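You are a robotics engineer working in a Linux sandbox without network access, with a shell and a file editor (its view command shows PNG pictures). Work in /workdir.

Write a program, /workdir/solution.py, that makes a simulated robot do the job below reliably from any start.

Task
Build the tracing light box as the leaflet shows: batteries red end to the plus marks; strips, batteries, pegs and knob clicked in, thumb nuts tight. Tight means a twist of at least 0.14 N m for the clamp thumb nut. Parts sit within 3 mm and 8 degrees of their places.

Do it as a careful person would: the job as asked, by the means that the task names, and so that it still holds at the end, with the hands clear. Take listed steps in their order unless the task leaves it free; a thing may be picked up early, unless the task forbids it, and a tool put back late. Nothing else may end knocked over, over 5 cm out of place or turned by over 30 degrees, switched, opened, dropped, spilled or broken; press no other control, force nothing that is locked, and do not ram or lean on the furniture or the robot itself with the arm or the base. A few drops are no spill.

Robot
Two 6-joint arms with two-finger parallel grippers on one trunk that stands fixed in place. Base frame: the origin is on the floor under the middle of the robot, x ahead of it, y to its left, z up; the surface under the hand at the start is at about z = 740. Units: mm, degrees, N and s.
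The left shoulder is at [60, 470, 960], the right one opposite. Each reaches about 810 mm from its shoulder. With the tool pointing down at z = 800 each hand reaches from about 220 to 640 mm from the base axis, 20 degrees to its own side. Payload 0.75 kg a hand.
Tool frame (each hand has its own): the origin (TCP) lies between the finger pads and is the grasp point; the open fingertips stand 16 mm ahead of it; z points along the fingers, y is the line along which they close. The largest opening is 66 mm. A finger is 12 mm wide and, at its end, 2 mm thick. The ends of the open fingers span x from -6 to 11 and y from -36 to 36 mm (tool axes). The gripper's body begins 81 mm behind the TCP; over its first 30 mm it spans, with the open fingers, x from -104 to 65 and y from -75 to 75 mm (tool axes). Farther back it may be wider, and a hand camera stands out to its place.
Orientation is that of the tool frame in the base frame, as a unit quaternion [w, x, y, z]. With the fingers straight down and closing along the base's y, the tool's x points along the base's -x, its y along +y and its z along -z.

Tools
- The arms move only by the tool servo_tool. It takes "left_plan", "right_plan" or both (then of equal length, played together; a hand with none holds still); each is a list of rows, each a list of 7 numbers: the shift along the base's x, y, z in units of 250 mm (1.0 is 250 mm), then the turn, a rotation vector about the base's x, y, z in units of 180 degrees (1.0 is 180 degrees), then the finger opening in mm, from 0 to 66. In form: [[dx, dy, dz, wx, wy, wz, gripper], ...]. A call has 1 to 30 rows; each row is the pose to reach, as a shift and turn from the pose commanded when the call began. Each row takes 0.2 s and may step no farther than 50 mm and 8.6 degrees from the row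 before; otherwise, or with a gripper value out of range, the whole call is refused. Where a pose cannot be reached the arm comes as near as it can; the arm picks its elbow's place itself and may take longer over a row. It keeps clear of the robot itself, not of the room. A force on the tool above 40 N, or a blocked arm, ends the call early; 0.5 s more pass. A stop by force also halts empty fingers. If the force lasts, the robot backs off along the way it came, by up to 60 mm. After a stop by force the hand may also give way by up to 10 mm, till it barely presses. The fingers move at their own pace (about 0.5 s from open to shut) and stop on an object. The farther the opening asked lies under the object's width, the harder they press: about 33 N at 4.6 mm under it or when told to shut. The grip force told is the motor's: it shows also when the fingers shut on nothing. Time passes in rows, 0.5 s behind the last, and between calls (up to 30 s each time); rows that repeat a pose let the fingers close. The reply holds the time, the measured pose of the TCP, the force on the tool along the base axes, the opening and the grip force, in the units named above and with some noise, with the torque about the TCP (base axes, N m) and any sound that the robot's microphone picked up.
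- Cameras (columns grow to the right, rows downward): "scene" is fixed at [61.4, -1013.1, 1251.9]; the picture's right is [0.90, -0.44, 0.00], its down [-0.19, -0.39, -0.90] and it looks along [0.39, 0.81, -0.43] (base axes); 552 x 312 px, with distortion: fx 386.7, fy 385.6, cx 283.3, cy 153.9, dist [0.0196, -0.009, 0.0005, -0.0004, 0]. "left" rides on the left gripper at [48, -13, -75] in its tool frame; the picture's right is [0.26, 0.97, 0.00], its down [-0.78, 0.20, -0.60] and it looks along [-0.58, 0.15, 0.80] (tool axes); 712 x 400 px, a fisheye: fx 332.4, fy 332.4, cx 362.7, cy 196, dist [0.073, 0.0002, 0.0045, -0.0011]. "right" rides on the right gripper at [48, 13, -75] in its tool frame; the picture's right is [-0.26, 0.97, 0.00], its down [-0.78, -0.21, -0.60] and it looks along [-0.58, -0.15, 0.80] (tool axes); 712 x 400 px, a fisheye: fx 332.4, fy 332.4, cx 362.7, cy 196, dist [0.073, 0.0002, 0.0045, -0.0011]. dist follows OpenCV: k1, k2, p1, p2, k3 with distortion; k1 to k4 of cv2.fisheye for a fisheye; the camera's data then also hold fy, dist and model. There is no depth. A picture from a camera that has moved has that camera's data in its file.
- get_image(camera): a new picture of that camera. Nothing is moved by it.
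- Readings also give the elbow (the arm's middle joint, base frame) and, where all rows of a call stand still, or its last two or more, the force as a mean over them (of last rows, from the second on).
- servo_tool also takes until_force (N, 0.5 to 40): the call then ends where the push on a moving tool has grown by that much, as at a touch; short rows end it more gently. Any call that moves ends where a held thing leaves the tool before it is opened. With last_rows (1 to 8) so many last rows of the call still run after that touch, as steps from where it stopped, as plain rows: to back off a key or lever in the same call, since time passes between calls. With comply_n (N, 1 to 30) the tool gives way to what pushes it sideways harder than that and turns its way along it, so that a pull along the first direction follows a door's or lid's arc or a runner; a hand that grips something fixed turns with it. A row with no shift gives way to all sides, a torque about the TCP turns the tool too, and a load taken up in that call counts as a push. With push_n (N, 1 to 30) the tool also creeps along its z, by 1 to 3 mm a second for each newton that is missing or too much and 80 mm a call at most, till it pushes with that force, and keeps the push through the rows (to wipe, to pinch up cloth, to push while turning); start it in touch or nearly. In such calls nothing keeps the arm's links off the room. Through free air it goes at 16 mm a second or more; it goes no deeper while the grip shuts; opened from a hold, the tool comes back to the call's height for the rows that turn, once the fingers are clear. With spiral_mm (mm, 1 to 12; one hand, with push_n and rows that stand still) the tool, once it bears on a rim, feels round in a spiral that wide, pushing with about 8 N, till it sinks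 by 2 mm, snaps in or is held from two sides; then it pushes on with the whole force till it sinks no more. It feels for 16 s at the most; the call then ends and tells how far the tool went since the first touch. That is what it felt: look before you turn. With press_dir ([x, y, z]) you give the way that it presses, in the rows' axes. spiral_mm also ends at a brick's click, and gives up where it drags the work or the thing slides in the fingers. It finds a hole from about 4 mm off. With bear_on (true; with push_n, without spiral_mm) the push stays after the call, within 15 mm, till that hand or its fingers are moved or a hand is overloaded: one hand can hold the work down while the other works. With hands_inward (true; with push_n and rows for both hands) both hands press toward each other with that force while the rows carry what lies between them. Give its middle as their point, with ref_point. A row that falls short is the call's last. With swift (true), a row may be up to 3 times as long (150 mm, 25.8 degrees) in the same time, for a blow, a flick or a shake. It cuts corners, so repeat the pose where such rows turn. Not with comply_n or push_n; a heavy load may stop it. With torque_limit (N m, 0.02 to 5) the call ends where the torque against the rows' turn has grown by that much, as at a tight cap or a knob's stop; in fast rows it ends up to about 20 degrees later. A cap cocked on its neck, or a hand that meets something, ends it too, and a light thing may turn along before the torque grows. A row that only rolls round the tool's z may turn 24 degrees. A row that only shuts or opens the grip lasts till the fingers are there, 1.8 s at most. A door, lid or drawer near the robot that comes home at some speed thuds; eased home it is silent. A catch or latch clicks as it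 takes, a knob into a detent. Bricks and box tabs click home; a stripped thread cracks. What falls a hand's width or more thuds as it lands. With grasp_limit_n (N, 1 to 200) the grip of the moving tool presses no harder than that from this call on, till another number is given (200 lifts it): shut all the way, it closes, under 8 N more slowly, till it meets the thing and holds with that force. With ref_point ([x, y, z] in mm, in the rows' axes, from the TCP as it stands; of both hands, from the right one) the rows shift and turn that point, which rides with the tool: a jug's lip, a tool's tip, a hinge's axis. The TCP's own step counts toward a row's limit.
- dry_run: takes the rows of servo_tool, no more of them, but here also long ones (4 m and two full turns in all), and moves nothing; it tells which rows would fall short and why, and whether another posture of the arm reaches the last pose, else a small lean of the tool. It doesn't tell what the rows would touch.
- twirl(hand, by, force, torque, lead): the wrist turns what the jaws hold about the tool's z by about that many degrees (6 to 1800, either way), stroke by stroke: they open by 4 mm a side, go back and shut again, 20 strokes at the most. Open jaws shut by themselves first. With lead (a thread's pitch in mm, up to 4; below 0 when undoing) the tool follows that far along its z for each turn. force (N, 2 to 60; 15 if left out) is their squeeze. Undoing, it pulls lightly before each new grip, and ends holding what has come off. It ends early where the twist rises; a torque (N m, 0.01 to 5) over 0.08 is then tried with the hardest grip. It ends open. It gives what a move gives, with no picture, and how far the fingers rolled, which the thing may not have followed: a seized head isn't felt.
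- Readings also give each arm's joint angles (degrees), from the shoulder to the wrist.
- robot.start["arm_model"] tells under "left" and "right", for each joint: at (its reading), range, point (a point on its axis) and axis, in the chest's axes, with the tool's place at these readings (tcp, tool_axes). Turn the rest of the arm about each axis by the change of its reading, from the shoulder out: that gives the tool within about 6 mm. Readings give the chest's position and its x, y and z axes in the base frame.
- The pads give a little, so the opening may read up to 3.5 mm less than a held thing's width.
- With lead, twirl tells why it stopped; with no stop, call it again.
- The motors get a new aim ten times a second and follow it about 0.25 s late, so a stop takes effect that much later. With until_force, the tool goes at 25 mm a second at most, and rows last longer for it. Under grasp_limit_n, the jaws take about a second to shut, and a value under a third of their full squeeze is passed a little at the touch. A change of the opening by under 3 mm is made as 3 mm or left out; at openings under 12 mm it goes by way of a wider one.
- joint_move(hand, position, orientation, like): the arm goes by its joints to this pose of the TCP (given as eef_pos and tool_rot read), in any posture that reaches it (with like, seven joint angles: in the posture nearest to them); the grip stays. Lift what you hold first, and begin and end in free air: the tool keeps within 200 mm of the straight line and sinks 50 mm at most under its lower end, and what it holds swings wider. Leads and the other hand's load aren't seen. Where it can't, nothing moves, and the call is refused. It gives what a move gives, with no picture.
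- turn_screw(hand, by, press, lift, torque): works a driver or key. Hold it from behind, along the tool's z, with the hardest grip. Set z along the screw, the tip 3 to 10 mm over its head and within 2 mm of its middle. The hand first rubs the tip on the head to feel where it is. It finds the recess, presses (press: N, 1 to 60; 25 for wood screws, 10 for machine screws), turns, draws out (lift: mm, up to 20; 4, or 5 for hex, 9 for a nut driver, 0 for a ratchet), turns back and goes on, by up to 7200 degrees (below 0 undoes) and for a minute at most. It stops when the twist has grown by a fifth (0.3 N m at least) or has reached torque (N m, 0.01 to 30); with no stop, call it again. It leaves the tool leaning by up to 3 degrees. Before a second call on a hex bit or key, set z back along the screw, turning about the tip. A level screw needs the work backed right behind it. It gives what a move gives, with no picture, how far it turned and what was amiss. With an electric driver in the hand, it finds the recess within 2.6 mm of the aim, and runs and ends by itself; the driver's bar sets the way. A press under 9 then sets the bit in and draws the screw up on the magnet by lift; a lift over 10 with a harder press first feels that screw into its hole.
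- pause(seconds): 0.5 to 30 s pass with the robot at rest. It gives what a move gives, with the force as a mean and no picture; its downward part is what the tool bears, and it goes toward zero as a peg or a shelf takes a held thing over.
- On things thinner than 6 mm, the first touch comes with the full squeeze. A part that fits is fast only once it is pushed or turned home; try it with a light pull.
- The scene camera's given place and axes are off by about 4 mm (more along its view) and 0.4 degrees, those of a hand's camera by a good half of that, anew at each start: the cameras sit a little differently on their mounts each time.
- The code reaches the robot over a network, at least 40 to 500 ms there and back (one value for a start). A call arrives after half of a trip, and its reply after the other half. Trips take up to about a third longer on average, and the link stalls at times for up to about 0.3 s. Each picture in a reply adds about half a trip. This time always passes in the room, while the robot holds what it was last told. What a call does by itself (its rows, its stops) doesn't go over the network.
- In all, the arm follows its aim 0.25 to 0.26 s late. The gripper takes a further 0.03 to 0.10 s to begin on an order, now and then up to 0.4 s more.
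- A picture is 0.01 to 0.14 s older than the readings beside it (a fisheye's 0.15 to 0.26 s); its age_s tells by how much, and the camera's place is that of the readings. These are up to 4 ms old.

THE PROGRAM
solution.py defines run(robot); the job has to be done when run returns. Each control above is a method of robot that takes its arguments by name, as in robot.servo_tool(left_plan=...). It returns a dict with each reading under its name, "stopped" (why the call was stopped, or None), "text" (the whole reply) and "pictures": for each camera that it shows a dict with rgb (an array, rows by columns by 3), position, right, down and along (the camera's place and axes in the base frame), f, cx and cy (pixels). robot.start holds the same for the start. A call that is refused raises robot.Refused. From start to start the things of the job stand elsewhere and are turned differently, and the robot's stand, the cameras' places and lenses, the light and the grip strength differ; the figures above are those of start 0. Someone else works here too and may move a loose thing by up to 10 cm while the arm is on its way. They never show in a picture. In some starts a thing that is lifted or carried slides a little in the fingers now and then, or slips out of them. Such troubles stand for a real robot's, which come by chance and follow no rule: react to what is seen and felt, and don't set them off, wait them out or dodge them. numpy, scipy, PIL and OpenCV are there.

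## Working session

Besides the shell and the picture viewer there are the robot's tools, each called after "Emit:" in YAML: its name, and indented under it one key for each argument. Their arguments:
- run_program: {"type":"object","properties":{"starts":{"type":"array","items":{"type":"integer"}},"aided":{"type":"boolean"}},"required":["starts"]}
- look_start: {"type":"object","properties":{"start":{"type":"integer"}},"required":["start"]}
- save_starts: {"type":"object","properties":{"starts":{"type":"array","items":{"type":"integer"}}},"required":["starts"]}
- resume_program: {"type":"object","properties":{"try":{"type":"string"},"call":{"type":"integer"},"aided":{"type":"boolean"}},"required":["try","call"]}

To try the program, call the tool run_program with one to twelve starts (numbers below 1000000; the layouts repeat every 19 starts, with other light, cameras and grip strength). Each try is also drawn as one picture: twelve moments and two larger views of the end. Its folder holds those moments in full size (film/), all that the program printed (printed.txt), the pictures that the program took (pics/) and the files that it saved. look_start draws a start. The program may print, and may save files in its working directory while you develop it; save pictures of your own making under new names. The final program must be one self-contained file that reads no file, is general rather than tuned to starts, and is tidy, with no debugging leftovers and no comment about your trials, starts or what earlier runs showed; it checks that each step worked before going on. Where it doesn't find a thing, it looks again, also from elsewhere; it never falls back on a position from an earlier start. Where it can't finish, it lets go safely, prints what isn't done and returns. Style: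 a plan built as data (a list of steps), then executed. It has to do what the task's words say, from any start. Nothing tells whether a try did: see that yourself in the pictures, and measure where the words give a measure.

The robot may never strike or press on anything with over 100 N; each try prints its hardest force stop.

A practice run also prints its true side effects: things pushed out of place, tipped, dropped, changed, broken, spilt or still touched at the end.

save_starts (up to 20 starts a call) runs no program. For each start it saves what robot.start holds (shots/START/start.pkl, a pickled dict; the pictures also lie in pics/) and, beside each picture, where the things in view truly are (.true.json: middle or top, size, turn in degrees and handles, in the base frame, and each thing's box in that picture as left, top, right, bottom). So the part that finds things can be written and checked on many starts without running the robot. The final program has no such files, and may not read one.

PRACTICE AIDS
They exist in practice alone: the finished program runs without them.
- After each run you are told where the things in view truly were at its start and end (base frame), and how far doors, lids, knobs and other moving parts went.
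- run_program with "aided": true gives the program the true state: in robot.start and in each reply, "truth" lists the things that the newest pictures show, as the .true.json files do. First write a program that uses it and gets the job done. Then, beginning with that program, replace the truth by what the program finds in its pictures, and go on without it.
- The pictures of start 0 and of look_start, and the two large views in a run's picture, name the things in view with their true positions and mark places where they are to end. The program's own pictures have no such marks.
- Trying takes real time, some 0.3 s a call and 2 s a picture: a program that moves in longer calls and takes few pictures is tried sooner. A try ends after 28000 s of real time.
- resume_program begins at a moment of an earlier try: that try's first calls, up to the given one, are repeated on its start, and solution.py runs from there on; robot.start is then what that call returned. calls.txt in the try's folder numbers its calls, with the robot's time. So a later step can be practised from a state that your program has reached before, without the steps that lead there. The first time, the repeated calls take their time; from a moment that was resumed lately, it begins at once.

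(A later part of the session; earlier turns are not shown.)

```bash
cd /workdir && cat src/i_find.py
```

```text
# ----------------------------------------------------------------------------------------------
# Finding the parts
# ----------------------------------------------------------------------------------------------

CELL = 2.0
MAP_X, MAP_Y = np.arange(-250, 290, CELL), np.arange(-640, 520, CELL)
MAP = np.dstack(np.meshgrid(MAP_X, MAP_Y, indexing="ij"))
LEAFLET = Shape([block((-3, 0), (-210, 210), (0, 297), "white"), block((-1, 120), (-205, 205), (0, 60), "white")], 50)
LEAFLET_LEAN = 20


def paint_images(picture):
    """For each paint, how much each pixel looks like it, from 0 to 1, judged against what lies around."""
    rgb = picture.image
    r, g, b = np.moveaxis(rgb, -1, 0)
    top = np.maximum(np.maximum(r, g), b) + 8
    ruddy, yellow = (r - g) / top, (g - b) / top
    rows, columns = top.shape
    pixels = np.dstack(np.meshgrid(np.arange(1.5, columns, 4), np.arange(1.5, rows, 4)))
    _, solid, normal = (scene := Scene([(BOARD, HERE)])).cast(picture.pose[:3, 3], picture.rays(pixels).reshape(-1, 3))
    behind = scene.looks(solid, normal)[0].reshape(pixels.shape[:2])

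    def whole(small):
        return cv2.resize(small.astype(np.float32), (columns, rows))

    def table_mean(image):
        use = ((behind == PAINT["table"]) & picture.free[1::4, 1::4] & (np.abs(yellow[1::4, 1::4] - 0.15) < 0.17)).astype(np.float32)
        return whole(cv2.GaussianBlur(use * image[1::4, 1::4], (0, 0), 9) / (cv2.GaussianBlur(use, (0, 0), 9) + 1e-6))
    mat, wood = whole(behind == PAINT["mat"]), whole(ndimage.binary_dilation(behind == PAINT["wood"]))
    table = whole(behind == PAINT["table"])
    warm = table * np.maximum(table_mean(ruddy + yellow), 0.07) + wood * (1 - table) * 0.3 + (1 - table) * (1 - wood) * 0.4
    least = np.maximum(0.16 + 0.16 * wood, table * (table_mean(ruddy) + 0.1))
    on_rack = ((solid == RACK) & (normal[:, 2] > 0.7)).reshape(behind.shape)
    bare = on_rack & picture.free[1::4, 1::4] & (ruddy[1::4, 1::4] > 0)
    if bare.sum() > 20:
        rack = whole(ndimage.binary_dilation(on_rack))
        warm += rack * (np.clip(np.quantile((ruddy + yellow)[1::4, 1::4][bare], 0.4), 0.07, 0.3) - warm)
        least += rack * (np.clip(np.median(ruddy[1::4, 1::4][bare]) + 0.08, 0.16, 0.32) - least)
    pale = ramp((ruddy + yellow) / warm, 0.75, 0.45) * ramp(ruddy, -0.11, -0.05)
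    glare = mat * (1 - wood) * ramp(g, 205, 235) * ramp(ruddy, -0.04, 0)
    return dict(
        blue=ramp(yellow, -0.1, -0.2),
        red=ramp(ruddy, 0.3, 0.5) * ramp(yellow, 0.16, 0.08),
        orange=np.maximum(ramp(ruddy - least, 0, 0.09) * ramp(yellow, 0.08, 0.16) * ramp(yellow - ruddy, 0.16, 0.08),
                          mat * (1 - wood) * ramp(r, 195, 220) * ramp(ruddy, 0.01, 0.05) * ramp(yellow, 0.07, 0.12) * ramp(yellow, 0.42, 0.34)),
        brass=np.maximum(ramp(yellow - 0.1 * (1 - mat), 0.17, 0.28) * ramp(yellow - ruddy, 0.06, 0.16), 0.6 * glare),
        black=ramp(top, 165, 120) * ramp(np.maximum(np.abs(ruddy), np.abs(ruddy + yellow)), 0.2, 0.1) * ramp(ruddy, -0.15, -0.09),
        led=ramp(yellow - table * table_mean(yellow), 0.04, 0.12) * ramp(ruddy, 0.14, 0.08) * ramp(ruddy, -0.1, -0.05) * ramp(g, 120, 160),
        white=pale * ramp(top, 115, 160), grey=pale * ramp(top, 60, 90))


def likeness(picture, paints, pixels):
    """How much the picture looks like any of these paints at the pixels."""
    if picture.paints is None:
        picture.paints = {name: (255 * image).astype(np.uint8) for name, image in paint_images(picture).items()}
    grid = np.asarray(pixels, np.float32).reshape(len(pixels), -1, 2)
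    found = [cv2.remap(picture.paints[name], grid[..., 0], grid[..., 1], cv2.INTER_LINEAR) for name in paints]
    return np.max(found, axis=0).reshape(pixels.shape[:-1]) / 255


def height_map(bodies):
    """The level of the broad surfaces of these bodies over the map's cells."""
    scene, heights = Scene(bodies), np.full(MAP.shape[:2], TABLE_LEVEL, np.float32)
    for middle, reach in zip(scene.middle, scene.extent):
        if min(reach[:2]) > 8:
            under = np.ix_(np.abs(MAP_X - middle[0]) <= reach[0], np.abs(MAP_Y - middle[1]) <= reach[1])
            heights[under] = np.maximum(heights[under], middle[2] + reach[2])
    return heights


HEIGHTS = height_map([(BOARD, HERE)])


def paint_map(pictures, paints, heights):
    """How much each cell of the map, at these heights, looks like the paints, and whether it was seen."""
    ground = np.dstack([MAP, heights])
    total, weight = np.zeros(heights.shape), np.zeros(heights.shape)
    for picture in pictures:
        eye = picture.pose[:3, 3]
        near = tuple(slice(*np.searchsorted(axis, (at - 2 * eye[2], at + 2 * eye[2]))) for axis, at in zip((MAP_X, MAP_Y), eye))
        if ground[near].size:
            pixels, ray = picture.project(ground[near]), ground[near] - eye
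            steep = picture.shows(pixels) * ramp(-unit(ray)[..., 2], 0.45, 0.95) ** 2 * (250 / np.linalg.norm(ray, axis=2)) ** 2
            total[near] += steep * likeness(picture, paints, pixels)
            weight[near] += steep
    return (total / np.maximum(weight, 1e-3)).astype(np.float32), (weight > 0.01).astype(np.float32)


def find_leaflet(pictures):
    """The pose of the leaflet's stand, by its lower edge."""
    pale, seen = paint_map(pictures, ("grey",), np.full(MAP.shape[:2], TABLE_LEVEL))
    pale = (pale - 0.4) * seen * (MAP[..., 0] > MAT_X[1])
    grid, best = np.dstack(np.meshgrid(np.arange(-50, 51), np.arange(-120, 121), indexing="ij")) * CELL, (0, None)
    for yaw in range(-16, 17, 2):
        x, y = np.moveaxis(grid @ rot(Z, yaw)[:2, :2], -1, 0)
        template = ((np.abs(y) < 208) & (np.abs(x) < 20)) * np.sign(x) - ((np.abs(np.abs(y) - 220) < 12) & (x > 0) & (x < 20))
        _, score, _, (j, i) = cv2.minMaxLoc(cv2.filter2D(pale, -1, template.astype(np.float32), borderType=cv2.BORDER_CONSTANT))
        if score > best[0]:
            best = score, pose((MAP_X[i], MAP_Y[j], TABLE_LEVEL), rot(Z, yaw) @ rot(Y, LEAFLET_LEAN))
    return best[1] if best[0] > 500 else None


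def candidates(kind, pictures, heights, allowed):
    """Places and headings, best first, where the pictures show a patch of the kind's size and paints."""
    length, width, tall = np.ptp(kind.shape.skin @ kind.rests[0][0].T, axis=0)
    patch, seen = paint_map(pictures, [name for name in kind.paints if name != "grey"], heights + kind.raised + 0.7 * tall)
    half = int(np.hypot(length, width) / 2 / CELL) + 12
    grid = np.dstack(np.meshgrid(*[np.arange(-half, half + 1) * CELL] * 2, indexing="ij"))
    responses, yaws = [], np.arange(0, 180, 6) if max(length, width) > 40 else np.arange(0, 180, 45)
    for yaw in yaws:
        out = (np.abs(grid @ rot(Z, yaw)[:2, :2]) - (length / 2, width / 2)).max(2)
        inner, ring = (cv2.filter2D(patch, -1, k) / np.maximum(cv2.filter2D(seen, -1, k), least) for mask, least in
                       ((out < -0.5, 0.7), ((out > 5) & (out < 15), 0.3)) for k in [(mask / mask.sum()).astype(np.float32)])
        responses.append(inner - 1.3 * ring)
    best = np.max(responses, axis=0) * allowed
    peaks = np.argwhere((best == ndimage.maximum_filter(best, 7)) & (best > 0.17))
    return [(np.r_[MAP[i, j], heights[i, j] + kind.raised], yaws[np.argmax([r[i, j] for r in responses])])
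            for i, j in sorted(peaks, key=lambda peak: -best[tuple(peak)])]


def evidence(kind, T, views):
    """How well the colours in the views bear out a part at this pose (up to 1), and the shift that they suggest."""
    score, shift, weight = 0.0, np.zeros(3), 0.0
    for picture, others in views:
        outline = picture.project(apply(T, kind.shape.skin))
        scale = picture.focal[0] / norm(T[:3, 3] - picture.pose[:3, 3])
        step = max(np.sqrt(cv2.contourArea(cv2.convexHull(outline.astype(np.float32))) / 350), 0.9)
        margin = int(max((7 if kind.shape.size < 20 else 4) * scale / step, 2))
        low = np.maximum(outline.min(0) - margin * step, 0)
        high = np.minimum(outline.max(0) + margin * step, picture.free.shape[::-1])
        if (high - low < 2 * step).any():
            continue
        pixels = np.dstack(np.meshgrid(np.arange(low[0], high[0], step), np.arange(low[1], high[1], step)))
        hull = np.zeros(pixels.shape[:2], np.uint8)
        cv2.fillConvexPoly(hull, cv2.convexHull(np.round((outline - low) / step).astype(np.int32)), 1)
        pixels = pixels[(cv2.dilate(hull, np.ones((2 * margin + 1,) * 2, np.uint8)) > 0) & picture.shows(pixels)]
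        scene = Scene([(kind.shape, T)] + others)
        _, solid, normal = scene.cast(picture.pose[:3, 3], picture.rays(pixels))
        paint, own = scene.looks(solid, normal)[0], (solid >= 0) & (solid < scene.first[1])
        painted = np.isin(paint, [PAINT[name] for name in kind.paints])
        counted = own & (painted | (normal[:, 2] > 0.7) & (paint == PAINT["alloy"]))
        if counted.sum() > 10:
            inside = likeness(picture, kind.paints, pixels)
            for name in {"blue", "red"} & set(kind.paints):
                inside = np.where(paint == PAINT[name], likeness(picture, [name], pixels), inside)
            around = ~own & ~painted & ~np.isin(paint, (PAINT["alloy"], PAINT["hole"]))
            outside = likeness(picture, [name for name in kind.paints if name not in ("led", "grey")], pixels)
            sharp = counted.sum() * (step / scale) ** 2 * min(scale, 2.5) ** 2
            score += sharp * (inside[counted].sum() - 0.7 * outside[around].sum()) / counted.sum()
            share = np.where(own | around, outside, 0) + 1e-6
            middles = picture.on_level(np.array([pixels[own].mean(0), share @ pixels / share.sum()]), T[2, 3])
            shift += sharp * (middles[1] - middles[0])
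            weight += sharp
    return score / max(weight, 1e-9), shift / max(weight, 1e-9)


def marked(kind, T, views):
    """How well the views show a small part's LEDs or hole where this pose has them, from -1 to 1; 0 if hidden."""
    shape = kind.shape
    marks = np.flatnonzero(np.isin(shape.paint, (PAINT["led"], PAINT["hole"])))
    if len(marks) == 0 or shape.size > 60:
        return 0.0
    leds = shape.paint[marks[0]] == PAINT["led"]
    votes = [0.0]
    for (picture, others), face in itertools.product(views, BOTH):
        eye = picture.pose[:3, 3]
        sharp = face * unit(eye - T[:3, 3]) @ T[:3, 2] * picture.focal[0] / norm(eye - T[:3, 3])
        if sharp < 0.3:
            continue
        height = (shape.high if face > 0 else shape.low)[2] * Z
        spots = shape.middle[marks] * (1, 1, 0) if leds else 1.6 * COMPASS
        points = apply(T, np.vstack([spots, spots + (5, 0, 0) if leds else 6.5 * COMPASS]) + height)
        depth = Scene([(shape, T)] + others).cast(eye, unit(points - eye))[0]
        pixels = picture.project(points)
        clear = (picture.shows(pixels) & (depth > np.linalg.norm(points - eye, axis=1) - 1.5)).reshape(2, -1).all(0)
        if clear.sum() >= 3:
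            spot, side = picture.colours(pixels).reshape(2, -1, 3)[:, clear] + 10
            contrast = (np.median(side[:, 2] / side[:, 1] - spot[:, 2] / spot[:, 1]) / 0.05 if leds
                        else (1 - spot.mean() / side.mean()) / 0.1)
            there = abs(shape.middle[marks[0], 2] + face * shape.half[marks[0], 2] - height[2]) < 1
            votes.append((np.clip(contrast - 1, -1, 1) if there else np.clip(1 - contrast, -1, 0)) * min(sharp, 1))
    return float(np.clip(max(votes) + min(votes), -1, 1))


def lying_spread(place, lift, lean, turn):
    return np.diag(np.array([place, place, lift, lean, lean, turn], float) ** 2)


def askew(kind, T):
    """By how many degrees a part is off the nearest of the ways in which it lies on a level surface."""
    if kind.round:
        return min(abs(angle(T[:3, 2], Z) - angle(s * axes[:, 2], Z)) for axes, _ in kind.rests for s in BOTH)
    return min(angle(T[2, :3], s * axes[2]) for axes, _ in kind.rests for s in BOTH)


def set_down(kind, place, axes):
    """The pose of a part with these axes that touches the mat at a place."""
    return pose(np.r_[place[:2], -(kind.shape.skin @ axes[2]).min()], axes)


def settled(kind, T):
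    """The pose nearest to this one in which a part lies on the bare mat or table."""
    ups = np.array([T[:3, :3] @ (axes[2] @ twin) for axes, _ in kind.rests for twin in kind.twins])
    up = ups[ups[:, 2].argmax()]
    return shifted(set_down(kind, T[:3, 3], rot(np.cross(up, Z), angle(up, Z)) @ T[:3, :3]), level(T[:3, 3]) * Z)


def off_fittings(points):
    """How far these points stay from what stands on the board, seen from above; below 0 if any lies over it."""
    return Scene([(FITTINGS, HERE)]).distance(np.c_[points[:, :2], level(points) + 2], 5).min()


def lying_flat(kind, T):
    """The pose nearest to this one in which a part lies flat on its rails, the mat or the table; None if it must lean."""
    flat, small = settled(kind, T), kind.shape.size < 20
    if kind.raised:
        railed = shifted(flat, (kind.raised - level(T[:3, 3])) * Z)
        under = RAILS[Scene([(kind.shape, railed)]).distance(RAILS + Z, 1) < 0] - T[:3, 3]
        if len(under):
            return railed if (under @ COMPASS.T).max(0).min() > 5 else None
    outline = apply(T, kind.shape.skin * (0.9 if small else 1.1))
    return flat if np.ptp(level(outline)) == 0 and off_fittings(outline) > (-1 if small else 2) else None


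def worth_of(kind, fit, views):
    """How well the views bear out a fit. Glare has no edges; a large part has its colour even where it is ill placed;
    on the pale fittings, a strip needs its LEDs to be seen."""
    marks = marked(kind, fit.pose, views)
    return (evidence(kind, fit.pose, views)[0] + 0.6 * fit.match + 0.25 * marks - 0.003 * askew(kind, fit.pose)
            - 0.03 * (fit.pose[2, 2] < -0.7) - 0.3 * ramp(fit.match, 0.12, 0.03) - 0.5 * ramp(fit.match, 0.45, 0.25) * (kind.shape.size > 60)
            - 0.55 * (kind.pitch and marks < 0.3 and off_fittings(fit.pose[None, :3, 3]) < 2))


def led_slip(kind, T, views):
    """By how many whole LEDs a strip lies farther along than this pose has it; None if the views show no row of them."""
    leds = kind.shape.middle[kind.shape.paint == PAINT["led"]]
    places = np.arange(-5, len(leds) + 5)
    spots = leds[0] + kind.pitch * places[:, None] * X
    points = apply(T, np.vstack([spots + way * kind.pitch / 2 * X for way in (0, -1, 1)]))
    votes, lit = np.zeros(len(places)), False
    for picture, others in views:
        eye, pixels = picture.pose[:3, 3], picture.project(points)
        depth = Scene(others).cast(eye, unit(points - eye))[0]
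        sharp = unit(eye - points) @ T[:3, 2] * picture.focal[0] / np.linalg.norm(points - eye, axis=1)
        clear = (picture.shows(pixels) & (depth > np.linalg.norm(points - eye, axis=1) - 1.5) & (sharp > 0.3)).reshape(3, -1).all(0)
        colours = picture.colours(pixels).reshape(3, -1, 3) + 10
        blue = colours[..., 2] / colours[..., 1]
        contrast = np.where(clear, np.minimum(blue[1], blue[2]) - blue[0], 0)
        usual = np.sort(contrast)[-3]
        if usual > 0.06:
            votes, lit = votes + clear * np.clip(3 * contrast / usual - 1, -1, 1), True
    slips = np.arange(-5, 6)
    scores = [votes[(places >= slip) & (places < slip + len(leds))].sum() - 0.3 * abs(slip) for slip in slips]
    return slips[np.argmax(scores)] if lit else None


def fit_part(kind, views, guess, spread, reaches, tries=40):
    """Fits a part. A strip may seem to fit farther along itself, so its LEDs are counted, or else its ends sought."""
    def farther(fit, by):
        return fit_body(views, kind.shape, fit.pose @ pose(by * kind.pitch * X), spread, (8, 3), None, 12)

    def merit(fit):
        return fit.match + 0.6 * evidence(kind, fit.pose, views)[0]
    best = fit_body(views, kind.shape, guess, spread, reaches, None, tries)
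    slip = led_slip(kind, best.pose, views) if kind.pitch else 0
    if slip is not None:
        return farther(best, slip) if slip else best
    for way in BOTH:
        for _ in range(5):
            other = farther(best, way)
            if merit(other) < merit(best) + 0.04:
                break
            best = other
    return best


def fit_near(kind, guess, views):
    """Fits a part that lies much as guessed, flat if it can. A large one may be farther off, and may lie on other parts."""
    flat, size = lying_flat(kind, guess), kind.shape.size
    turn, fits = 3 if size > 20 else 8, []
    for place, reaches in [(2.5, (16, 7, 3)), (7, (40, 16, 7, 3))][:1 + (size > 60)]:
        if flat is not None:
            spread = lying_spread(place, 0.6, min(1.5, 45 / size), turn)
            fit = fit_part(kind, views, flat if askew(kind, guess) < 15 or size > 60 else guess, spread, reaches)
            fits.append((fit.match + (fit.match > 0.45), fit))
        if flat is None or size > 60:
            fit = fit_part(kind, views, guess, lying_spread(place, place, 5, turn), reaches)
            fits.append((fit.match, fit))
    return best_of(fits)[1]


def best_of(accounts):
    return max(accounts, key=lambda account: account[0])


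def identify(kind, spot, yaw, views):
    """Accounts of a part lying near a spot, in the likeliest of the ways it can lie: the worth and the fit of each."""
    guesses, long = [], kind.shape.size > 20
    for rest, (axes, period) in enumerate(kind.rests):
        for turn in yaw + np.arange(0, max(period, 1), 180 if long else 30):
            lying = rot(Z, turn) @ axes
            points = kind.shape.skin @ lying.T
            T = pose(spot - np.r_[(points.min(0) + points.max(0))[:2] / 2, points[:, 2].min()], lying)
            score, shift = evidence(kind, T, views[:2])
            guess = score, T, rest
            if not long:
                guess = max(guess, (evidence(kind, shifted(T, shift), views[:2])[0], shifted(T, shift), rest), key=lambda g: g[0])
            guesses.append(guess)
    for socket, turn in itertools.product(kind.sockets, (0,) if kind.round else range(0, 180, 20)):
        if norm((socket - spot)[:2]) < 12:
            guesses.append((evidence(kind, pose(socket, rot(Z, turn)), views[:2])[0], pose(socket, rot(Z, turn)), -1))
    guesses.sort(key=lambda guess: -guess[0])
    tried, accounts = [], []
    for score, T, rest in guesses:
        if tried and (score < max(0.1, guesses[0][0] - 0.3) or tried.count(rest) >= (2 if long else 3)):
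            continue
        tried.append(rest)
        flat = not kind.raised and lying_flat(kind, T) is not None
        place, lift, lean = (0.6, 0.6, 1.5) if rest < 0 else (2, 0.8, 1.5) if flat else (2, 4, 7)
        fit = fit_part(kind, views, T, lying_spread(place * (1 + long), lift, lean, 6 if long else 12), (10, 4), 24)
        accounts.append((worth_of(kind, fit, views) + 0.12 * (rest < 0), fit))
    return accounts


def best_views(pictures, point, size, others, count=3):
    """Those of the pictures that show most of what lies about a point."""
    around = np.vstack([point + size * COMPASS, point])
    merits = []
    for picture in pictures:
        ray = point - picture.pose[:3, 3]
        merits.append(picture.shows(picture.project(around)).mean() ** 2 * ramp(-unit(ray)[2], 0.1, 0.8) / norm(ray))
    return [(pictures[k], others) for k in np.argsort(merits)[::-1][:count] if merits[k] > 0.1 * max(merits)]


def search(wanted, pictures, bodies, heights, allowed):
    """The parts that the pictures show besides the given bodies; wanted: so many of each of some like kinds."""
    found, failures, total, like = [], 0, sum(wanted.values()), KINDS[next(iter(wanted))]
    for spot, yaw in candidates(like, pictures, heights, allowed):
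        others = bodies + [(KINDS[name].shape, fit.pose) for _, name, fit in map(best_of, found)]
        if Scene(others).distance(spot + np.array([5 * Z, 11 * Z])).min() < 1.5:
            continue
        views = best_views(pictures, spot + (0, 0, 5), like.shape.size, others)
        accounts = [(worth, name, fit) for name in wanted for worth, fit in [best_of(identify(KINDS[name], spot, yaw, views))]]
        worth, name, fit = best_of(accounts)
        if worth > 0.62 and (Scene(others).distance(apply(fit.pose, KINDS[name].shape.skin)) < -1.2).mean() < 0.15 + 0.2 * bool(like.sockets):
            found.append(accounts)
        else:
            failures += 1 if fit.match > 0.1 else 0.25
        if sum(best_of(accounts)[0] > 1.0 for accounts in found) >= total or len(found) + failures >= total + 7:
            break
    found = sorted(found, key=lambda accounts: -best_of(accounts)[0])[:total]
    names = [k for k, count in enumerate(wanted.values()) for _ in range(count)]
    choice = max(set(itertools.permutations(names, len(found))), key=lambda c: sum(a[k][0] for a, k in zip(found, c)))
    return [Thing(name, fit.pose, worth) for worth, name, fit in (accounts[k] for accounts, k in zip(found, choice))]
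```

```bash
cd /workdir && cat src/j_plan.py
```

```text
# ----------------------------------------------------------------------------------------------
# Choosing how to hold a part
# ----------------------------------------------------------------------------------------------

DEPTHS = {7.0: 0.0, 5.5: 0.0, 4.0: 0.15, 2.5: 0.6, 1.0: 1.2, -0.5: 1.9, -2.0: 2.8}   # fingertips beyond the middle: cost
PLAYS = {6.5: 0.0, 3.5: 0.5}                                                            # room for each finger: cost
SHALLOW = (4, 6)                                                                        # which depths allow a steep tilt
TWISTS = [[(0, -15, 15, -30, 30), (-45, 45)], [(0, -12, 12), (-25, 25, -40, 40)]]       # for short and for long parts
HOVER, LEAST_ROOM = 32.0, 0.9


@cache
def grips(name):
    """All the ways of holding a kind of part: the tool's poses in its frame, the widths and the costs."""
    kind, found = KINDS[name], []
    for line, width, middle, cost in kind.pinches:
        for sign, turn in itertools.product((1,) if kind.round and line is X else BOTH,
                                            (0,) if kind.round and line is Z else np.arange(0, 360, 5)):
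            z = rot(line, turn) @ np.roll(line, 1)
            axes = frame(z, np.cross(sign * line, z))
            found += [(pose(middle - axes @ (TIP - depth * Z), axes), width, cost + extra) for depth, extra in DEPTHS.items()]
    tools, widths, costs = (np.array(column) for column in zip(*found))
    cameras = tools @ pose(CAMERA_PLACE, frame(CAMERA_VIEW, Y))
    seen = (kind.shape.skin[::3] - cameras[:, None, :3, 3]) @ cameras[:, :3, :3]
    unseen = (np.abs(seen[..., 0]) > 1.6 * seen[..., 2]) | (np.abs(seen[..., 1]) > 0.68 * seen[..., 2])
    return tools, widths, costs + 3 * unseen.mean(1)


def shun(arm, name, grip):
    """Makes a grip that has failed, and those much like it, dearer."""
    tools = grips(name)[0]
    like = (np.einsum("gij,ij->g", tools[:, :3, :3], grip[:3, :3]) > 2.97) & (np.linalg.norm(tools[:, :3, 3] - grip[:3, 3], axis=1) < 8)
    arm.shunned[name] = arm.shunned.get(name, 0) + 0.7 * like


def twins(kind, T):
    return T @ np.array([pose(axes=axes) for axes in kind.twins])


def tilt_of(tools):
    return np.degrees(np.arccos(np.clip(-tools[..., 2, 2], -1, 1)))


def floor_room(tools, widths):
    """Roughly how far the hand stays above the bare mat and table."""
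    tips = tools[..., :3, :3] @ TIP + tools[..., :3, 3]
    lowest_tip = tips[..., 2] - 4.8 * np.abs(tools[..., 2, 0]) - (widths / 2 + 2) * np.abs(tools[..., 2, 1])
    lowest_body = (tools[..., 2, :3] @ BODY_CORNERS.T).min(-1) + tools[..., 2, 3] - BODY_MARGIN
    return np.minimum(lowest_tip - level(tips), lowest_body - TABLE_LEVEL)


def ease(arm, tools, widths, spare=5):
    """How awkward these tool poses are for an arm; infinite where it cannot take them or the table is in the way."""
    cost = np.full(tools.shape[:-2], np.inf)
    near = tools[..., 2, 2] < -0.5
    tools = tools[near]
    joints, leeway = arm.leeway(tools)
    awkward = ((tilt_of(tools) / 38) ** 2 + (joints[:, 5] / 150) ** 2 + (joints[:, 3] / 100) ** 2
               + 2.5 * ramp(leeway, 22, 5) ** 2 + 0.6 * ramp(joints[:, 4], 35, 10)
               + 1.5 * ramp(-tools[:, 2, :3] @ CAMERA_VIEW, 0.55, 0.1) ** 2)
    cost[near] = np.where((leeway > spare) & (floor_room(tools, np.broadcast_to(widths, near.shape)[near]) > 0.4), awkward, np.inf)
    return cost


def cramped(room):
    return 0.16 * np.maximum(3.4 - room, 0) ** 2


def way_out(tool):
    """The steepest way up in which the open fingers slide off what lies between them."""
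    return unit(Z - tool[2, 1] * tool[:3, 1])


def upper_finger(tool):
    """The way to the higher of the two fingers; it shrinks to nothing where they are level."""
    return tool[:3, 1] * np.clip(tool[2, 1] / 0.3, -1, 1)


def best_tool(arms, tools, opening, others, onward, extra=0.0):
    """Of some tool poses, the easiest that has room and from which the arm can go on by a shift: arm and pose."""
    arms, scene, best = list(arms), Scene(others), (np.inf, None, None)
    costs = np.array([np.maximum(ease(arm, tools, opening), ease(arm, shifted(tools, onward), opening, 2)) + extra for arm in arms])
    for a, k in zip(*np.unravel_index(np.argsort(costs, axis=None)[:600], costs.shape)):
        if costs[a, k] >= best[0]:
            break
        room = hand_room(scene, tools[k], opening, 4)
        if room > LEAST_ROOM and costs[a, k] + cramped(room) < best[0]:
            best = costs[a, k] + cramped(room), arms[a], tools[k]
    if best[1] is None:
        raise Trouble("there is no room for the fingers")
    return best[1:]


class Site:
    """The choices of an arm for one part at some poses: costs by pose and grip, made truer on demand."""

    def __init__(self, arm, name, poses, others, chosen=slice(None), leaning=False, twists=(0,)):
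        self.lying, self.twist = np.repeat(poses, len(twists), axis=0), np.tile(np.abs(twists), len(poses))
        poses = np.array([moved(T, np.r_[0, 0, 0, 0, 0, twist]) for T in poses for twist in twists]) if any(twists) else poses
        self.arm, self.shape, self.poses, self.others = arm, KINDS[name].shape, poses, others
        self.grips, self.widths, self.own_cost = (column[chosen] for column in grips(name))
        self.own_cost = self.own_cost + arm.shunned.get(name, np.zeros(len(grips(name)[0])))[chosen]
        self.leaning = np.broadcast_to(leaning, len(poses))
        self.cost = np.full((len(poses), len(self.grips)), np.inf)
        downward = np.array(np.nonzero(poses[:, 2, :3] @ self.grips[:, :3, 2].T < -0.5))
        for m, g in np.array_split(downward, downward.size // 20000 + 1, axis=1):
            self.cost[m, g] = ease(arm, poses[m] @ self.grips[g], self.widths[g]) + self.twist[m] / 6
        self.jaws, self.scenes, self.around = np.zeros(self.cost.shape), {}, Scene(others)

    def also(self, motion):
        """Strikes out the choices at which the arm could not go on with this motion of the part."""
        m, g = np.nonzero(np.isfinite(self.cost))
        stuck = self.arm.leeway(motion @ self.poses[m] @ self.grips[g])[1] < 4
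        self.cost[m[stuck], g[stuck]] = np.inf
        return self

    def sift(self):
        """Strikes out at once the choices at which the ends of the fingers would meet something."""
        m, g = np.nonzero(np.isfinite(self.cost))
        if len(m):
            half = (self.widths[g] / 2 + min(PLAYS) + 0.15 * self.twist[m])[:, None, None] * Y
            ends, tools = finger_rings([0, 9, 27]).reshape(-1, 3) + half, self.poses[m] @ self.grips[g]
            points = np.concatenate([ends, ends * (1, -1, 1)], 1) @ tools[:, :3, :3].transpose(0, 2, 1) + tools[:, None, :3, 3]
            blocked = self.around.distance(points.reshape(-1, 3), 1).reshape(len(m), -1).min(1) < LEAST_ROOM
            self.cost[m[blocked], g[blocked]] = np.inf
        return self

    def check(self, m, g):
        """Looks for room for the hand at one choice; tells whether that had been done before."""
        if self.jaws[m, g]:
            return True
        if m not in self.scenes:
            self.scenes[m] = Scene(self.others + ([] if self.leaning[m] else [(self.shape, self.lying[m])]))
        scene, tool, best = self.scenes[m], self.poses[m] @ self.grips[g], (np.inf, OPEN)
        if hand_room(self.around, tool, self.widths[g], 4) < LEAST_ROOM:
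            self.cost[m, g] = np.inf
            return False
        for play, extra in [(min(PLAYS), 0.0)] if self.leaning[m] else PLAYS.items():
            jaws = self.widths[g] + 2 * play + 0.3 * self.twist[m]
            opened = shifted(tool, play * upper_finger(tool)) if self.leaning[m] else tool
            room = hand_room(scene, opened, jaws, 4)
            if room > LEAST_ROOM and hand_room(scene, shifted(opened, 12 * way_out(tool)), jaws, 4) > LEAST_ROOM:
                best = min(best, (extra + cramped(room), jaws))
            if best[0] < 0.5:
                break
        self.cost[m, g] += best[0]
        self.jaws[m, g] = best[1]
        return False

    def varied(self, count):
        """The best grips that have room here, no two of them much alike, with their costs."""
        found, left = [], np.zeros(len(self.widths))
        for _ in range(900):
            total = self.own_cost + self.cost.min(0) + left
            g = total.argmin()
            if np.isinf(total[g]) or len(found) == count:
                break
            if self.check(self.cost[:, g].argmin(), g):
                found.append((g, total[g]))
                same = np.einsum("gij,ij->g", self.grips[:, :3, :3], self.grips[g, :3, :3]) > 2.985
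                left[same & (np.linalg.norm(self.grips[:, :3, 3] - self.grips[g, :3, 3], axis=1) < 12)] = np.inf
        return np.array([g for g, _ in found], int), np.array([cost for _, cost in found])


@dataclass
class Move:
    """One arm takes a part with one grip and brings it to a pose."""
    cost: float
    arm: Arm
    grip: np.ndarray     # the tool in the part's frame
    width: float
    start: np.ndarray
    end: np.ndarray
    jaws: tuple          # the openings at the start and at the end
    choice: int          # which of the poses offered the end is
    leaning: bool        # whether the part is still to fall from there
    twist: float         # by how much the closing jaws must turn the part
    lying: np.ndarray = None     # how the part will lie, if it is only laid down
    onward: float = 0.0          # and the cost of going on from there


def cheapest(start, end):
    """The best move from one site to another, or None."""
    for _ in range(6000):
        total = start.own_cost + start.cost.min(0) + end.cost.min(0)
        g = total.argmin()
        if np.isinf(total[g]):
            break
        m, n = start.cost[:, g].argmin(), end.cost[:, g].argmin()
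        if start.check(m, g) and end.check(n, g):
            return Move(total[g], start.arm, start.grips[g], start.widths[g], start.poses[m], end.poses[n],
                        (start.jaws[m, g], end.jaws[n, g]), n, end.leaning[n], start.twist[m])
    return None


def goal(arm, name, target, others):
    """The site of a part's place."""
    site = Site(arm, name, twins(KINDS[name], target), others).also(pose(25 * Z))
    if name == "nut":
        site.also(target @ pose(axes=rot(Z, -45)) @ inv(target))
    site.cost *= 1.4
    return site.sift()


def direct_move(goals, name, lying, others):
    """The best way of taking a part straight to one of the sites of its place, or None."""
    moves = [cheapest(Site(end.arm, name, twins(KINDS[name], lying), others).sift(), end) for end in goals]
    return min(filter(None, moves), key=lambda move: move.cost, default=None)


@cache
def leans(name, rest):
    """The turns from a way of lying out of which a part falls back into it, each with a cost."""
    kind, found = KINDS[name], [(np.eye(3), 0.0)]
    axes = kind.rests[rest][0]
    for line in (X, -X, Y, -Y):
        heights = np.array([set_down(kind, X, rot(line, a) @ axes)[2, 3] for a in range(60)])
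        tipping = int(np.argmax(np.diff(heights[::2], append=-1) < 0)) * 2
        if heights.max() - heights[0] > 1 and heights[tipping] - heights[0] < 6:
            angles = {min(tipping - margin, most) for margin, most in ((4, 40), (8, 35), (12, 30), (22, 18))}
            found += [(rot(line, a), 0.3 + a / 60 + 6 / (tipping - a)) for a in angles if a > 8]
    return found


def free_spots(others):
    """Places on the mat with room about them, spread all over it."""
    places = np.array([(x, y, 3.0) for x in np.arange(MAT_X[0] + 25, MAT_X[1] - 20, 8) for y in np.arange(MAT_Y[0] + 25, MAT_Y[1] - 20, 8)])
    room = Scene(others).distance(places, 45)
    found = []
    while room.max() > 16:
        found.append(places[room.argmax()])
        room[np.linalg.norm(places - found[-1], axis=1) < 45] = 0
    return found


def resting_places(arms, thing, goals, others):
    """Ways of laying a part on the mat: which rest, the pose, its cost, and the cost of going on, at worst and at best."""
    kind, standing = thing.kind, [(FITTINGS, HERE)] + [body for body in others if body[0] not in (BOARD, TABLE)]
    scene, found = Scene(standing), []
    for spot, (rest, (axes, period)) in itertools.product(free_spots(standing), enumerate(kind.rests)):
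        for turn in np.arange(0, max(period, 1), 20):
            T = set_down(kind, spot, rot(Z, turn) @ axes)
            outline = apply(T, kind.shape.skin[::3])
            room = scene.distance(outline, 30).min() if kind.shape.size > 20 else scene.distance(T[None, :3, 3], 45)[0] - kind.shape.size
            if room > 7 and (level(outline + 0.2 * (outline - spot)) == 0).all():
                found.append((rest, T, 1.5 * ramp(room, 20, 7) if goals else 15 * ramp(room, 28, 7)))
    rests, poses, own_cost = (np.array(column) for column in zip(*found))
    for T in thing.laid + [thing.pose]:
        alike = np.einsum("nij,tij->nt", poses[:, :3, :3], twins(kind, T)[:, :3, :3]).max(1) > 2.7
        own_cost += 3 * alike * (np.linalg.norm(poses[:, :3, 3] - T[:3, 3], axis=1) < 30)
    middle = np.mean([apply(arm.calibration.base_pose(), shoulder(arm.side)) for arm in arms], axis=0) + 280 * X
    worst = 25 + 12 * (poses[:, 2, 2] < -0.7) + 6 * (rests > 0) + np.linalg.norm((poses[:, :3, 3] - middle)[:, :2], axis=1) / 40
    best = worst.copy()
    for site, rest in itertools.product(map(copy, goals), set(rests)):
        own, tools = rests == rest, twins(kind, set_down(kind, X, kind.rests[rest][0]))[:, None] @ site.grips
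        lying_cost = np.where(floor_room(tools, site.widths + 8) > 0.4, (tilt_of(tools) / 38) ** 2, np.inf)
        site.cost, site.jaws = site.cost + lying_cost.min(0), site.jaws.copy()
        for g, cost in zip(*site.varied(8)):
            for twin in twins(kind, HERE)[np.isfinite(lying_cost[:, g])]:
                there = ease(site.arm, poses[own] @ (twin @ site.grips[g]), site.widths[g] + 8, 9)
                best[own] = np.minimum(best[own], there + cost - lying_cost[:, g].min())
    return rests, poses, own_cost, worst, best


def laying_sites(arm, thing, others, twists, rests, lying, costs):
    """An arm's sites for taking a part and for laying it down, and which resting place each choice leads to."""
    kind, start = thing.kind, twins(thing.kind, thing.pose)
    chosen = Site(arm, thing.name, start, others, twists=twists).sift().varied(22)[0]
    if not len(chosen):
        return None
    chosen = np.union1d(chosen, (chosen - chosen % len(DEPTHS))[:, None] + SHALLOW)
    far = np.linalg.norm(lying[:, :3, 3] - apply(arm.calibration.base_pose(), shoulder(arm.side)), axis=1)
    order, offers = (costs + np.maximum(far - 560, 0) / 25).argsort(), []
    for k in np.concatenate([order[rests[order] == rest][:50] for rest in set(rests)]):
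        axes = kind.rests[rests[k]][0]
        for lean, cost in leans(thing.name, rests[k]):
            T = set_down(kind, lying[k, :3, 3], lying[k, :3, :3] @ axes.T @ lean @ axes)
            offers += [(k, twin, cost) for twin in twins(kind, T)[::3 if kind.round else 1]]
    which, poses, leaning = (np.array(column) for column in zip(*offers))
    end = Site(arm, thing.name, poses, others, chosen, leaning > 0)
    end.cost += (leaning + costs[which])[:, None]
    return Site(arm, thing.name, start, others, chosen, twists=twists).sift(), end, which


def detour(arms, thing, goals, others):
    """The best move that lays a part down where it can be taken better (without goals: out of the way), or None."""
    rests, lying, own_cost, worst, onward = resting_places(arms, thing, goals, others)
    for twists in TWISTS[thing.shape.size > 30]:
        sites = list(filter(None, (laying_sites(arm, thing, others, twists, rests, lying, own_cost + onward) for arm in arms)))
        for checks in range(25, -1, -1):
            moves = [(move, which[move.choice]) for start, end, which in sites if (move := cheapest(start, end))]
            if not moves:
                break
            move, k = min(moves, key=lambda entry: entry[0].cost)
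            direct = direct_move(goals, thing.name, lying[k], others) if onward[k] < worst[k] else None
            dearer = (direct.cost if direct else worst[k]) - onward[k]
            if dearer < 1 or not checks:
                return replace(move, lying=lying[k], onward=own_cost[k] + onward[k] + dearer, cost=move.cost + dearer)
            onward[k] += dearer
            for _, end, which in sites:
                end.cost[which == k] += dearer
    return None


def next_move(arms, thing, target, others, choosy):
    """Straight to the place, or by a detour where that cannot be or (if choosy) is clearly the harder way."""
    goals = [goal(arm, thing.name, target, others) for arm in arms]
    direct = direct_move(goals, thing.name, thing.pose, others)
    if direct and (direct.cost < 5.5 or not choosy):
        return direct
    around = detour(arms, thing, goals, others)
    if direct and around and direct.cost < 1.5 + around.onward + 0.3 * (around.cost - around.onward):
        return direct
    return around or direct
```

```bash
cd /workdir && cat src/k_world.py
```

```text
# ----------------------------------------------------------------------------------------------
# Looking
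# ----------------------------------------------------------------------------------------------

SURVEY = dict(left=[(70, 290), (-185, 290), (-185, 90), (80, 70)],
              right=[(-185, -100), (-185, -300), (-185, -490), (60, -480), (90, -310), (90, -130)])
SECOND_SURVEY = dict(left=[(160, 420), (-60, 440), (-230, 420), (-60, 200), (-230, 190), (-60, 0), (140, 170)],
                     right=[(140, -30), (-60, -150), (-230, 0), (-230, -200), (-230, -400), (-60, -380), (-60, -580), (170, -560), (170, -380), (150, -220)])
LOOKOUTS = [(330, 260, 1040), (400, 190, 1000), (260, 200, 1040)]
SIDE_VIEWS = [(75, -12), (-75, -12), (0, 12), (150, -12)]    # the hand's swing and tilt
STOCK = [{"panel": 1}, {"scale bar": 1}, {"peg bar": 1}, {"battery": 4}, {"strip": 5}, {"nut": 4},
         {"flat peg": 2, "round peg": 1}, {"knob": 1}]
SURE = 0.9    # the worth above which a part counts as found


class Bench:
    """The two arms, and what is known of the things before them."""

    def __init__(self, robot):
        self.robot, self.calibration, self.things = robot, Calibration(), []
        self.leaflet = pose((140, -20, TABLE_LEVEL), rot(Y, LEAFLET_LEAN))
        self.arms = {side: Arm(robot, self.calibration, side) for side in SIDE}
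        self.landmark, self.in_landmark, self.heights, self.duds = BOARD, [], HEIGHTS, []
        self.home = self.begun = self.last_move = None

    def bodies(self, *but):
        held = {arm.held: arm.tool @ arm.hold for arm in self.arms.values() if arm.held}
        return [(thing.shape, held.get(thing, thing.pose)) for thing in self.things if thing not in but]

    def renew_landmark(self):
        """The large parts that are built in count as part of the board."""
        large = [thing for thing in self.things if thing.built_in and thing.shape.size > 60]
        if large != self.in_landmark:
            self.in_landmark, self.landmark = large, joined([(BOARD, HERE)] + [(thing.shape, thing.pose) for thing in large])
            self.heights = height_map([(self.landmark, HERE)])

    def ground(self, point):
        return self.heights[np.abs(MAP_X - point[0]).argmin(), np.abs(MAP_Y - point[1]).argmin()]

    def photo(self, arm):
        """A picture of the arm's camera, with the pose that the calibration gives it."""
        reply = self.robot.get_image(camera=arm.side)
        arm.listen(reply)
        picture = Picture(reply["pictures"][arm.side], arm.cast)
        picture.reading, arm.cast = (arm.side, arm.joints, arm.told), picture.cast
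        first = Calibration.FIRST[arm.side] + 12
        own = np.eye(42)[first:first + 6]
        spread = own @ self.calibration.spread @ own.T
        if arm.held is None and arm.opening > 60 and np.trace(spread[:3, :3]) > 0.03:
            found = finger_step(picture, self.calibration.mount(arm.side), arm.opening, spread + np.diag([0.1] * 3 + [1e-4] * 3))
            if found:
                self.calibration.learn(own, *found)
        picture.free = finger_mask(picture, self.calibration.mount(arm.side), arm.opening)
        picture.pose = self.calibration.camera(*picture.reading)
        return picture

    def register(self, picture):
        """Fits the board in the picture and learns from that."""
        views = [(picture, self.bodies(*self.in_landmark))]
        slopes = self.calibration.board_slopes(*picture.reading)
        spread = slopes @ self.calibration.spread @ slopes.T
        ahead = picture.on_level(picture.centre - (0, 90), 0)
        sway = max(norm(picture.project(apply(moved(HERE, step), ahead)) - picture.project(ahead))
                   for step in np.linalg.cholesky(spread + 1e-9 * np.eye(6)).T)
        if sway > 6:
            rough = fit_body(views, self.landmark, HERE, spread, (40, 20), None, 100)
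            picture.pose = inv(rough.pose) @ picture.pose
            fit = fit_body(views, self.landmark, HERE, spread / 9, (12, 6, 3), GRID, 60)
            fit.pose = rough.pose @ fit.pose
        else:
            fit = fit_body(views, self.landmark, HERE, spread, (int(6 + 3 * sway), 3), GRID, 12)
        picture.registered = fit.match > 0.3 and fit.count > 60
        trace("register", picture, fit)
        if not picture.registered:
            picture.pose = self.calibration.camera(*picture.reading)
            return
        seen = inv(fit.pose) @ self.calibration.camera(*picture.reading)
        self.calibration.learn(slopes, gap(HERE, fit.pose), fit.information / 3)
        picture.pose = seen

    def look(self, arm):
        picture = self.photo(arm)
        self.register(picture)
        return picture

    def find_board(self):
        """Finds the board by its mat, from where the hands are, or else from lookouts high above the table."""
        pictures = []
        for lookout in (None, *LOOKOUTS):
            for arm in self.arms.values():
                if lookout:
                    self.park(arm, lookout)
                pictures.append(self.photo(arm))
            for picture in pictures:
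                picture.pose = self.calibration.camera(*picture.reading)
            board = rough_board(pictures)
            if board is not None:
                self.calibration.base = inv(board) @ self.calibration.base_pose()
                self.calibration.forget_board()
                for picture in pictures:
                    picture.pose = self.calibration.camera(*picture.reading)
                    self.register(picture)
                if all(picture.registered for picture in pictures[-2:]):
                    return [picture for picture in pictures if picture.registered]
        raise Trouble("the board cannot be found")

    def surroundings(self, but=None):
        return [(BOARD, HERE), (TABLE, HERE), (LEAFLET, self.leaflet), (TRUNK, self.calibration.base_pose())] + self.bodies(but)

    def room(self, scene, tools, opening, load=None, within=25.0):
        """How near the hand, and the points it carries, come to the scene at these tool poses."""
        return min(min(hand_room(scene, tool, opening, within),
                       within if load is None else scene.distance(apply(tool, load), within).min()) for tool in tools)

    def outward(self, arm, point):
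        return heading(point - apply(self.calibration.base_pose(), shoulder(arm.side)))

    def raised(self, arm, joints, by):
        """Joint angles with the hand that much higher, and drawn in as far as the arm needs for that."""
        tool = arm.tool_at(joints)
        inward = -rot(Z, self.outward(arm, tool[:3, 3])) @ X
        options = (arm.solve(shifted(tool, by * Z + back * inward)) for back in (0, 8, 20, 40, 70, -25, -60))
        return next((found for found in options if found is not None), joints)

    def travel(self, arm, joints, jaws=None):
        """Takes the hand to these joint angles through free air."""
        if not arm.anchored:
            arm.anchor()
        scene = Scene(self.surroundings(arm.held))
        load = None if arm.held is None else apply(arm.hold, arm.held.shape.skin)
        width = max(arm.opening, jaws or 0)
        ends = [arm.exact_joints(), joints]
        needed = min(14, self.room(scene, map(arm.tool_at, ends), width, load) - 2)
        top = max(arm.tool_at(end)[2, 3] for end in ends)
        best = (-np.inf, None)
        for rise in (None, 0, 35, 80, 140):
            over = [] if rise is None else [self.raised(arm, end, top + rise - arm.tool_at(end)[2, 3]) for end in ends]
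            room = self.room(scene, map(arm.tool_at, arm.sweep(over + [joints], 22)), width, load)
            best = max(best, (room, over), key=lambda option: option[0])
            if room >= needed:
                break
        return arm.follow(arm.sweep(best[1] + [joints], 36 if arm.held is None else 28), jaws)

    def park(self, arm, place=(330, 430, 990)):
        """Takes the hand to a place on its own side, given from the robot's base."""
        joints = arm.solve(self.calibration.base_pose() @ pose(np.multiply(place, (1, -SIDE[arm.side], 1)), DOWN))
        if np.abs(joints - arm.joints).max() > 6:
            self.travel(arm, joints)

    def viewpoint(self, arm, point, distance, swing=0, least_tilt=-12):
        """Joint angles from which the arm's camera sees a point clear of the fingers, steeply from above."""
        scene, mount = Scene(self.surroundings(arm.held)), self.calibration.mount(arm.side)
        aim = apply(mount, distance * unit((0, -0.28, 1)))
        for tilt, less in itertools.product(range(least_tilt, 45, 8), (1, 0.5)):
            axes = rot(Z, self.outward(arm, point)) @ rot(Y, -tilt) @ rot(Z, swing * less) @ DOWN
            tool = pose(point - axes @ aim, axes)
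            joints = arm.solve(tool)
            if joints is not None and self.room(scene, [tool], OPEN) > 18:
                return joints
        return None

    def survey(self, round_trip):
        pictures = []
        for side, places in round_trip.items():
            arm = self.arms[side]
            self.make_way(arm)
            for place in places:
                joints = self.viewpoint(arm, np.r_[place, 0.0], 245)
                if joints is not None:
                    self.travel(arm, joints, OPEN)
                    pictures.append(self.look(arm))
        return pictures

    def make_way(self, arm):
        for other in self.arms.values():
            if other is not arm:
                self.park(other)

    def free_cells(self):
        ahead, aside = np.moveaxis((MAP - self.leaflet[:2, 3]) @ rot(Z, heading(self.leaflet[:, 0]))[:2, :2], -1, 0)
        return (ahead < -4) | (np.abs(aside) > 212 + 0.5 * ahead)

    def missing(self):
        """For each group of like kinds, how many of each have not been found."""
        names = [thing.name for thing in self.things]
        groups = [{name: count - names.count(name) for name, count in group.items() if count > names.count(name)} for group in STOCK]
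        return [group for group in groups if group]

    def take_stock(self, pictures):
        """Finds what is missing; places where a closer look showed nothing come last."""
        allowed = self.free_cells()
        for duds in (self.duds, [])[not self.duds:]:
            for wanted in self.missing():
                near = [np.linalg.norm(MAP - dud.pose[:2, 3], axis=2) < 15 for dud in duds if dud.name in wanted]
                self.things += search(wanted, pictures, [(BOARD, HERE)] + self.bodies(), self.heights, allowed & ~np.any(near, axis=0))
```

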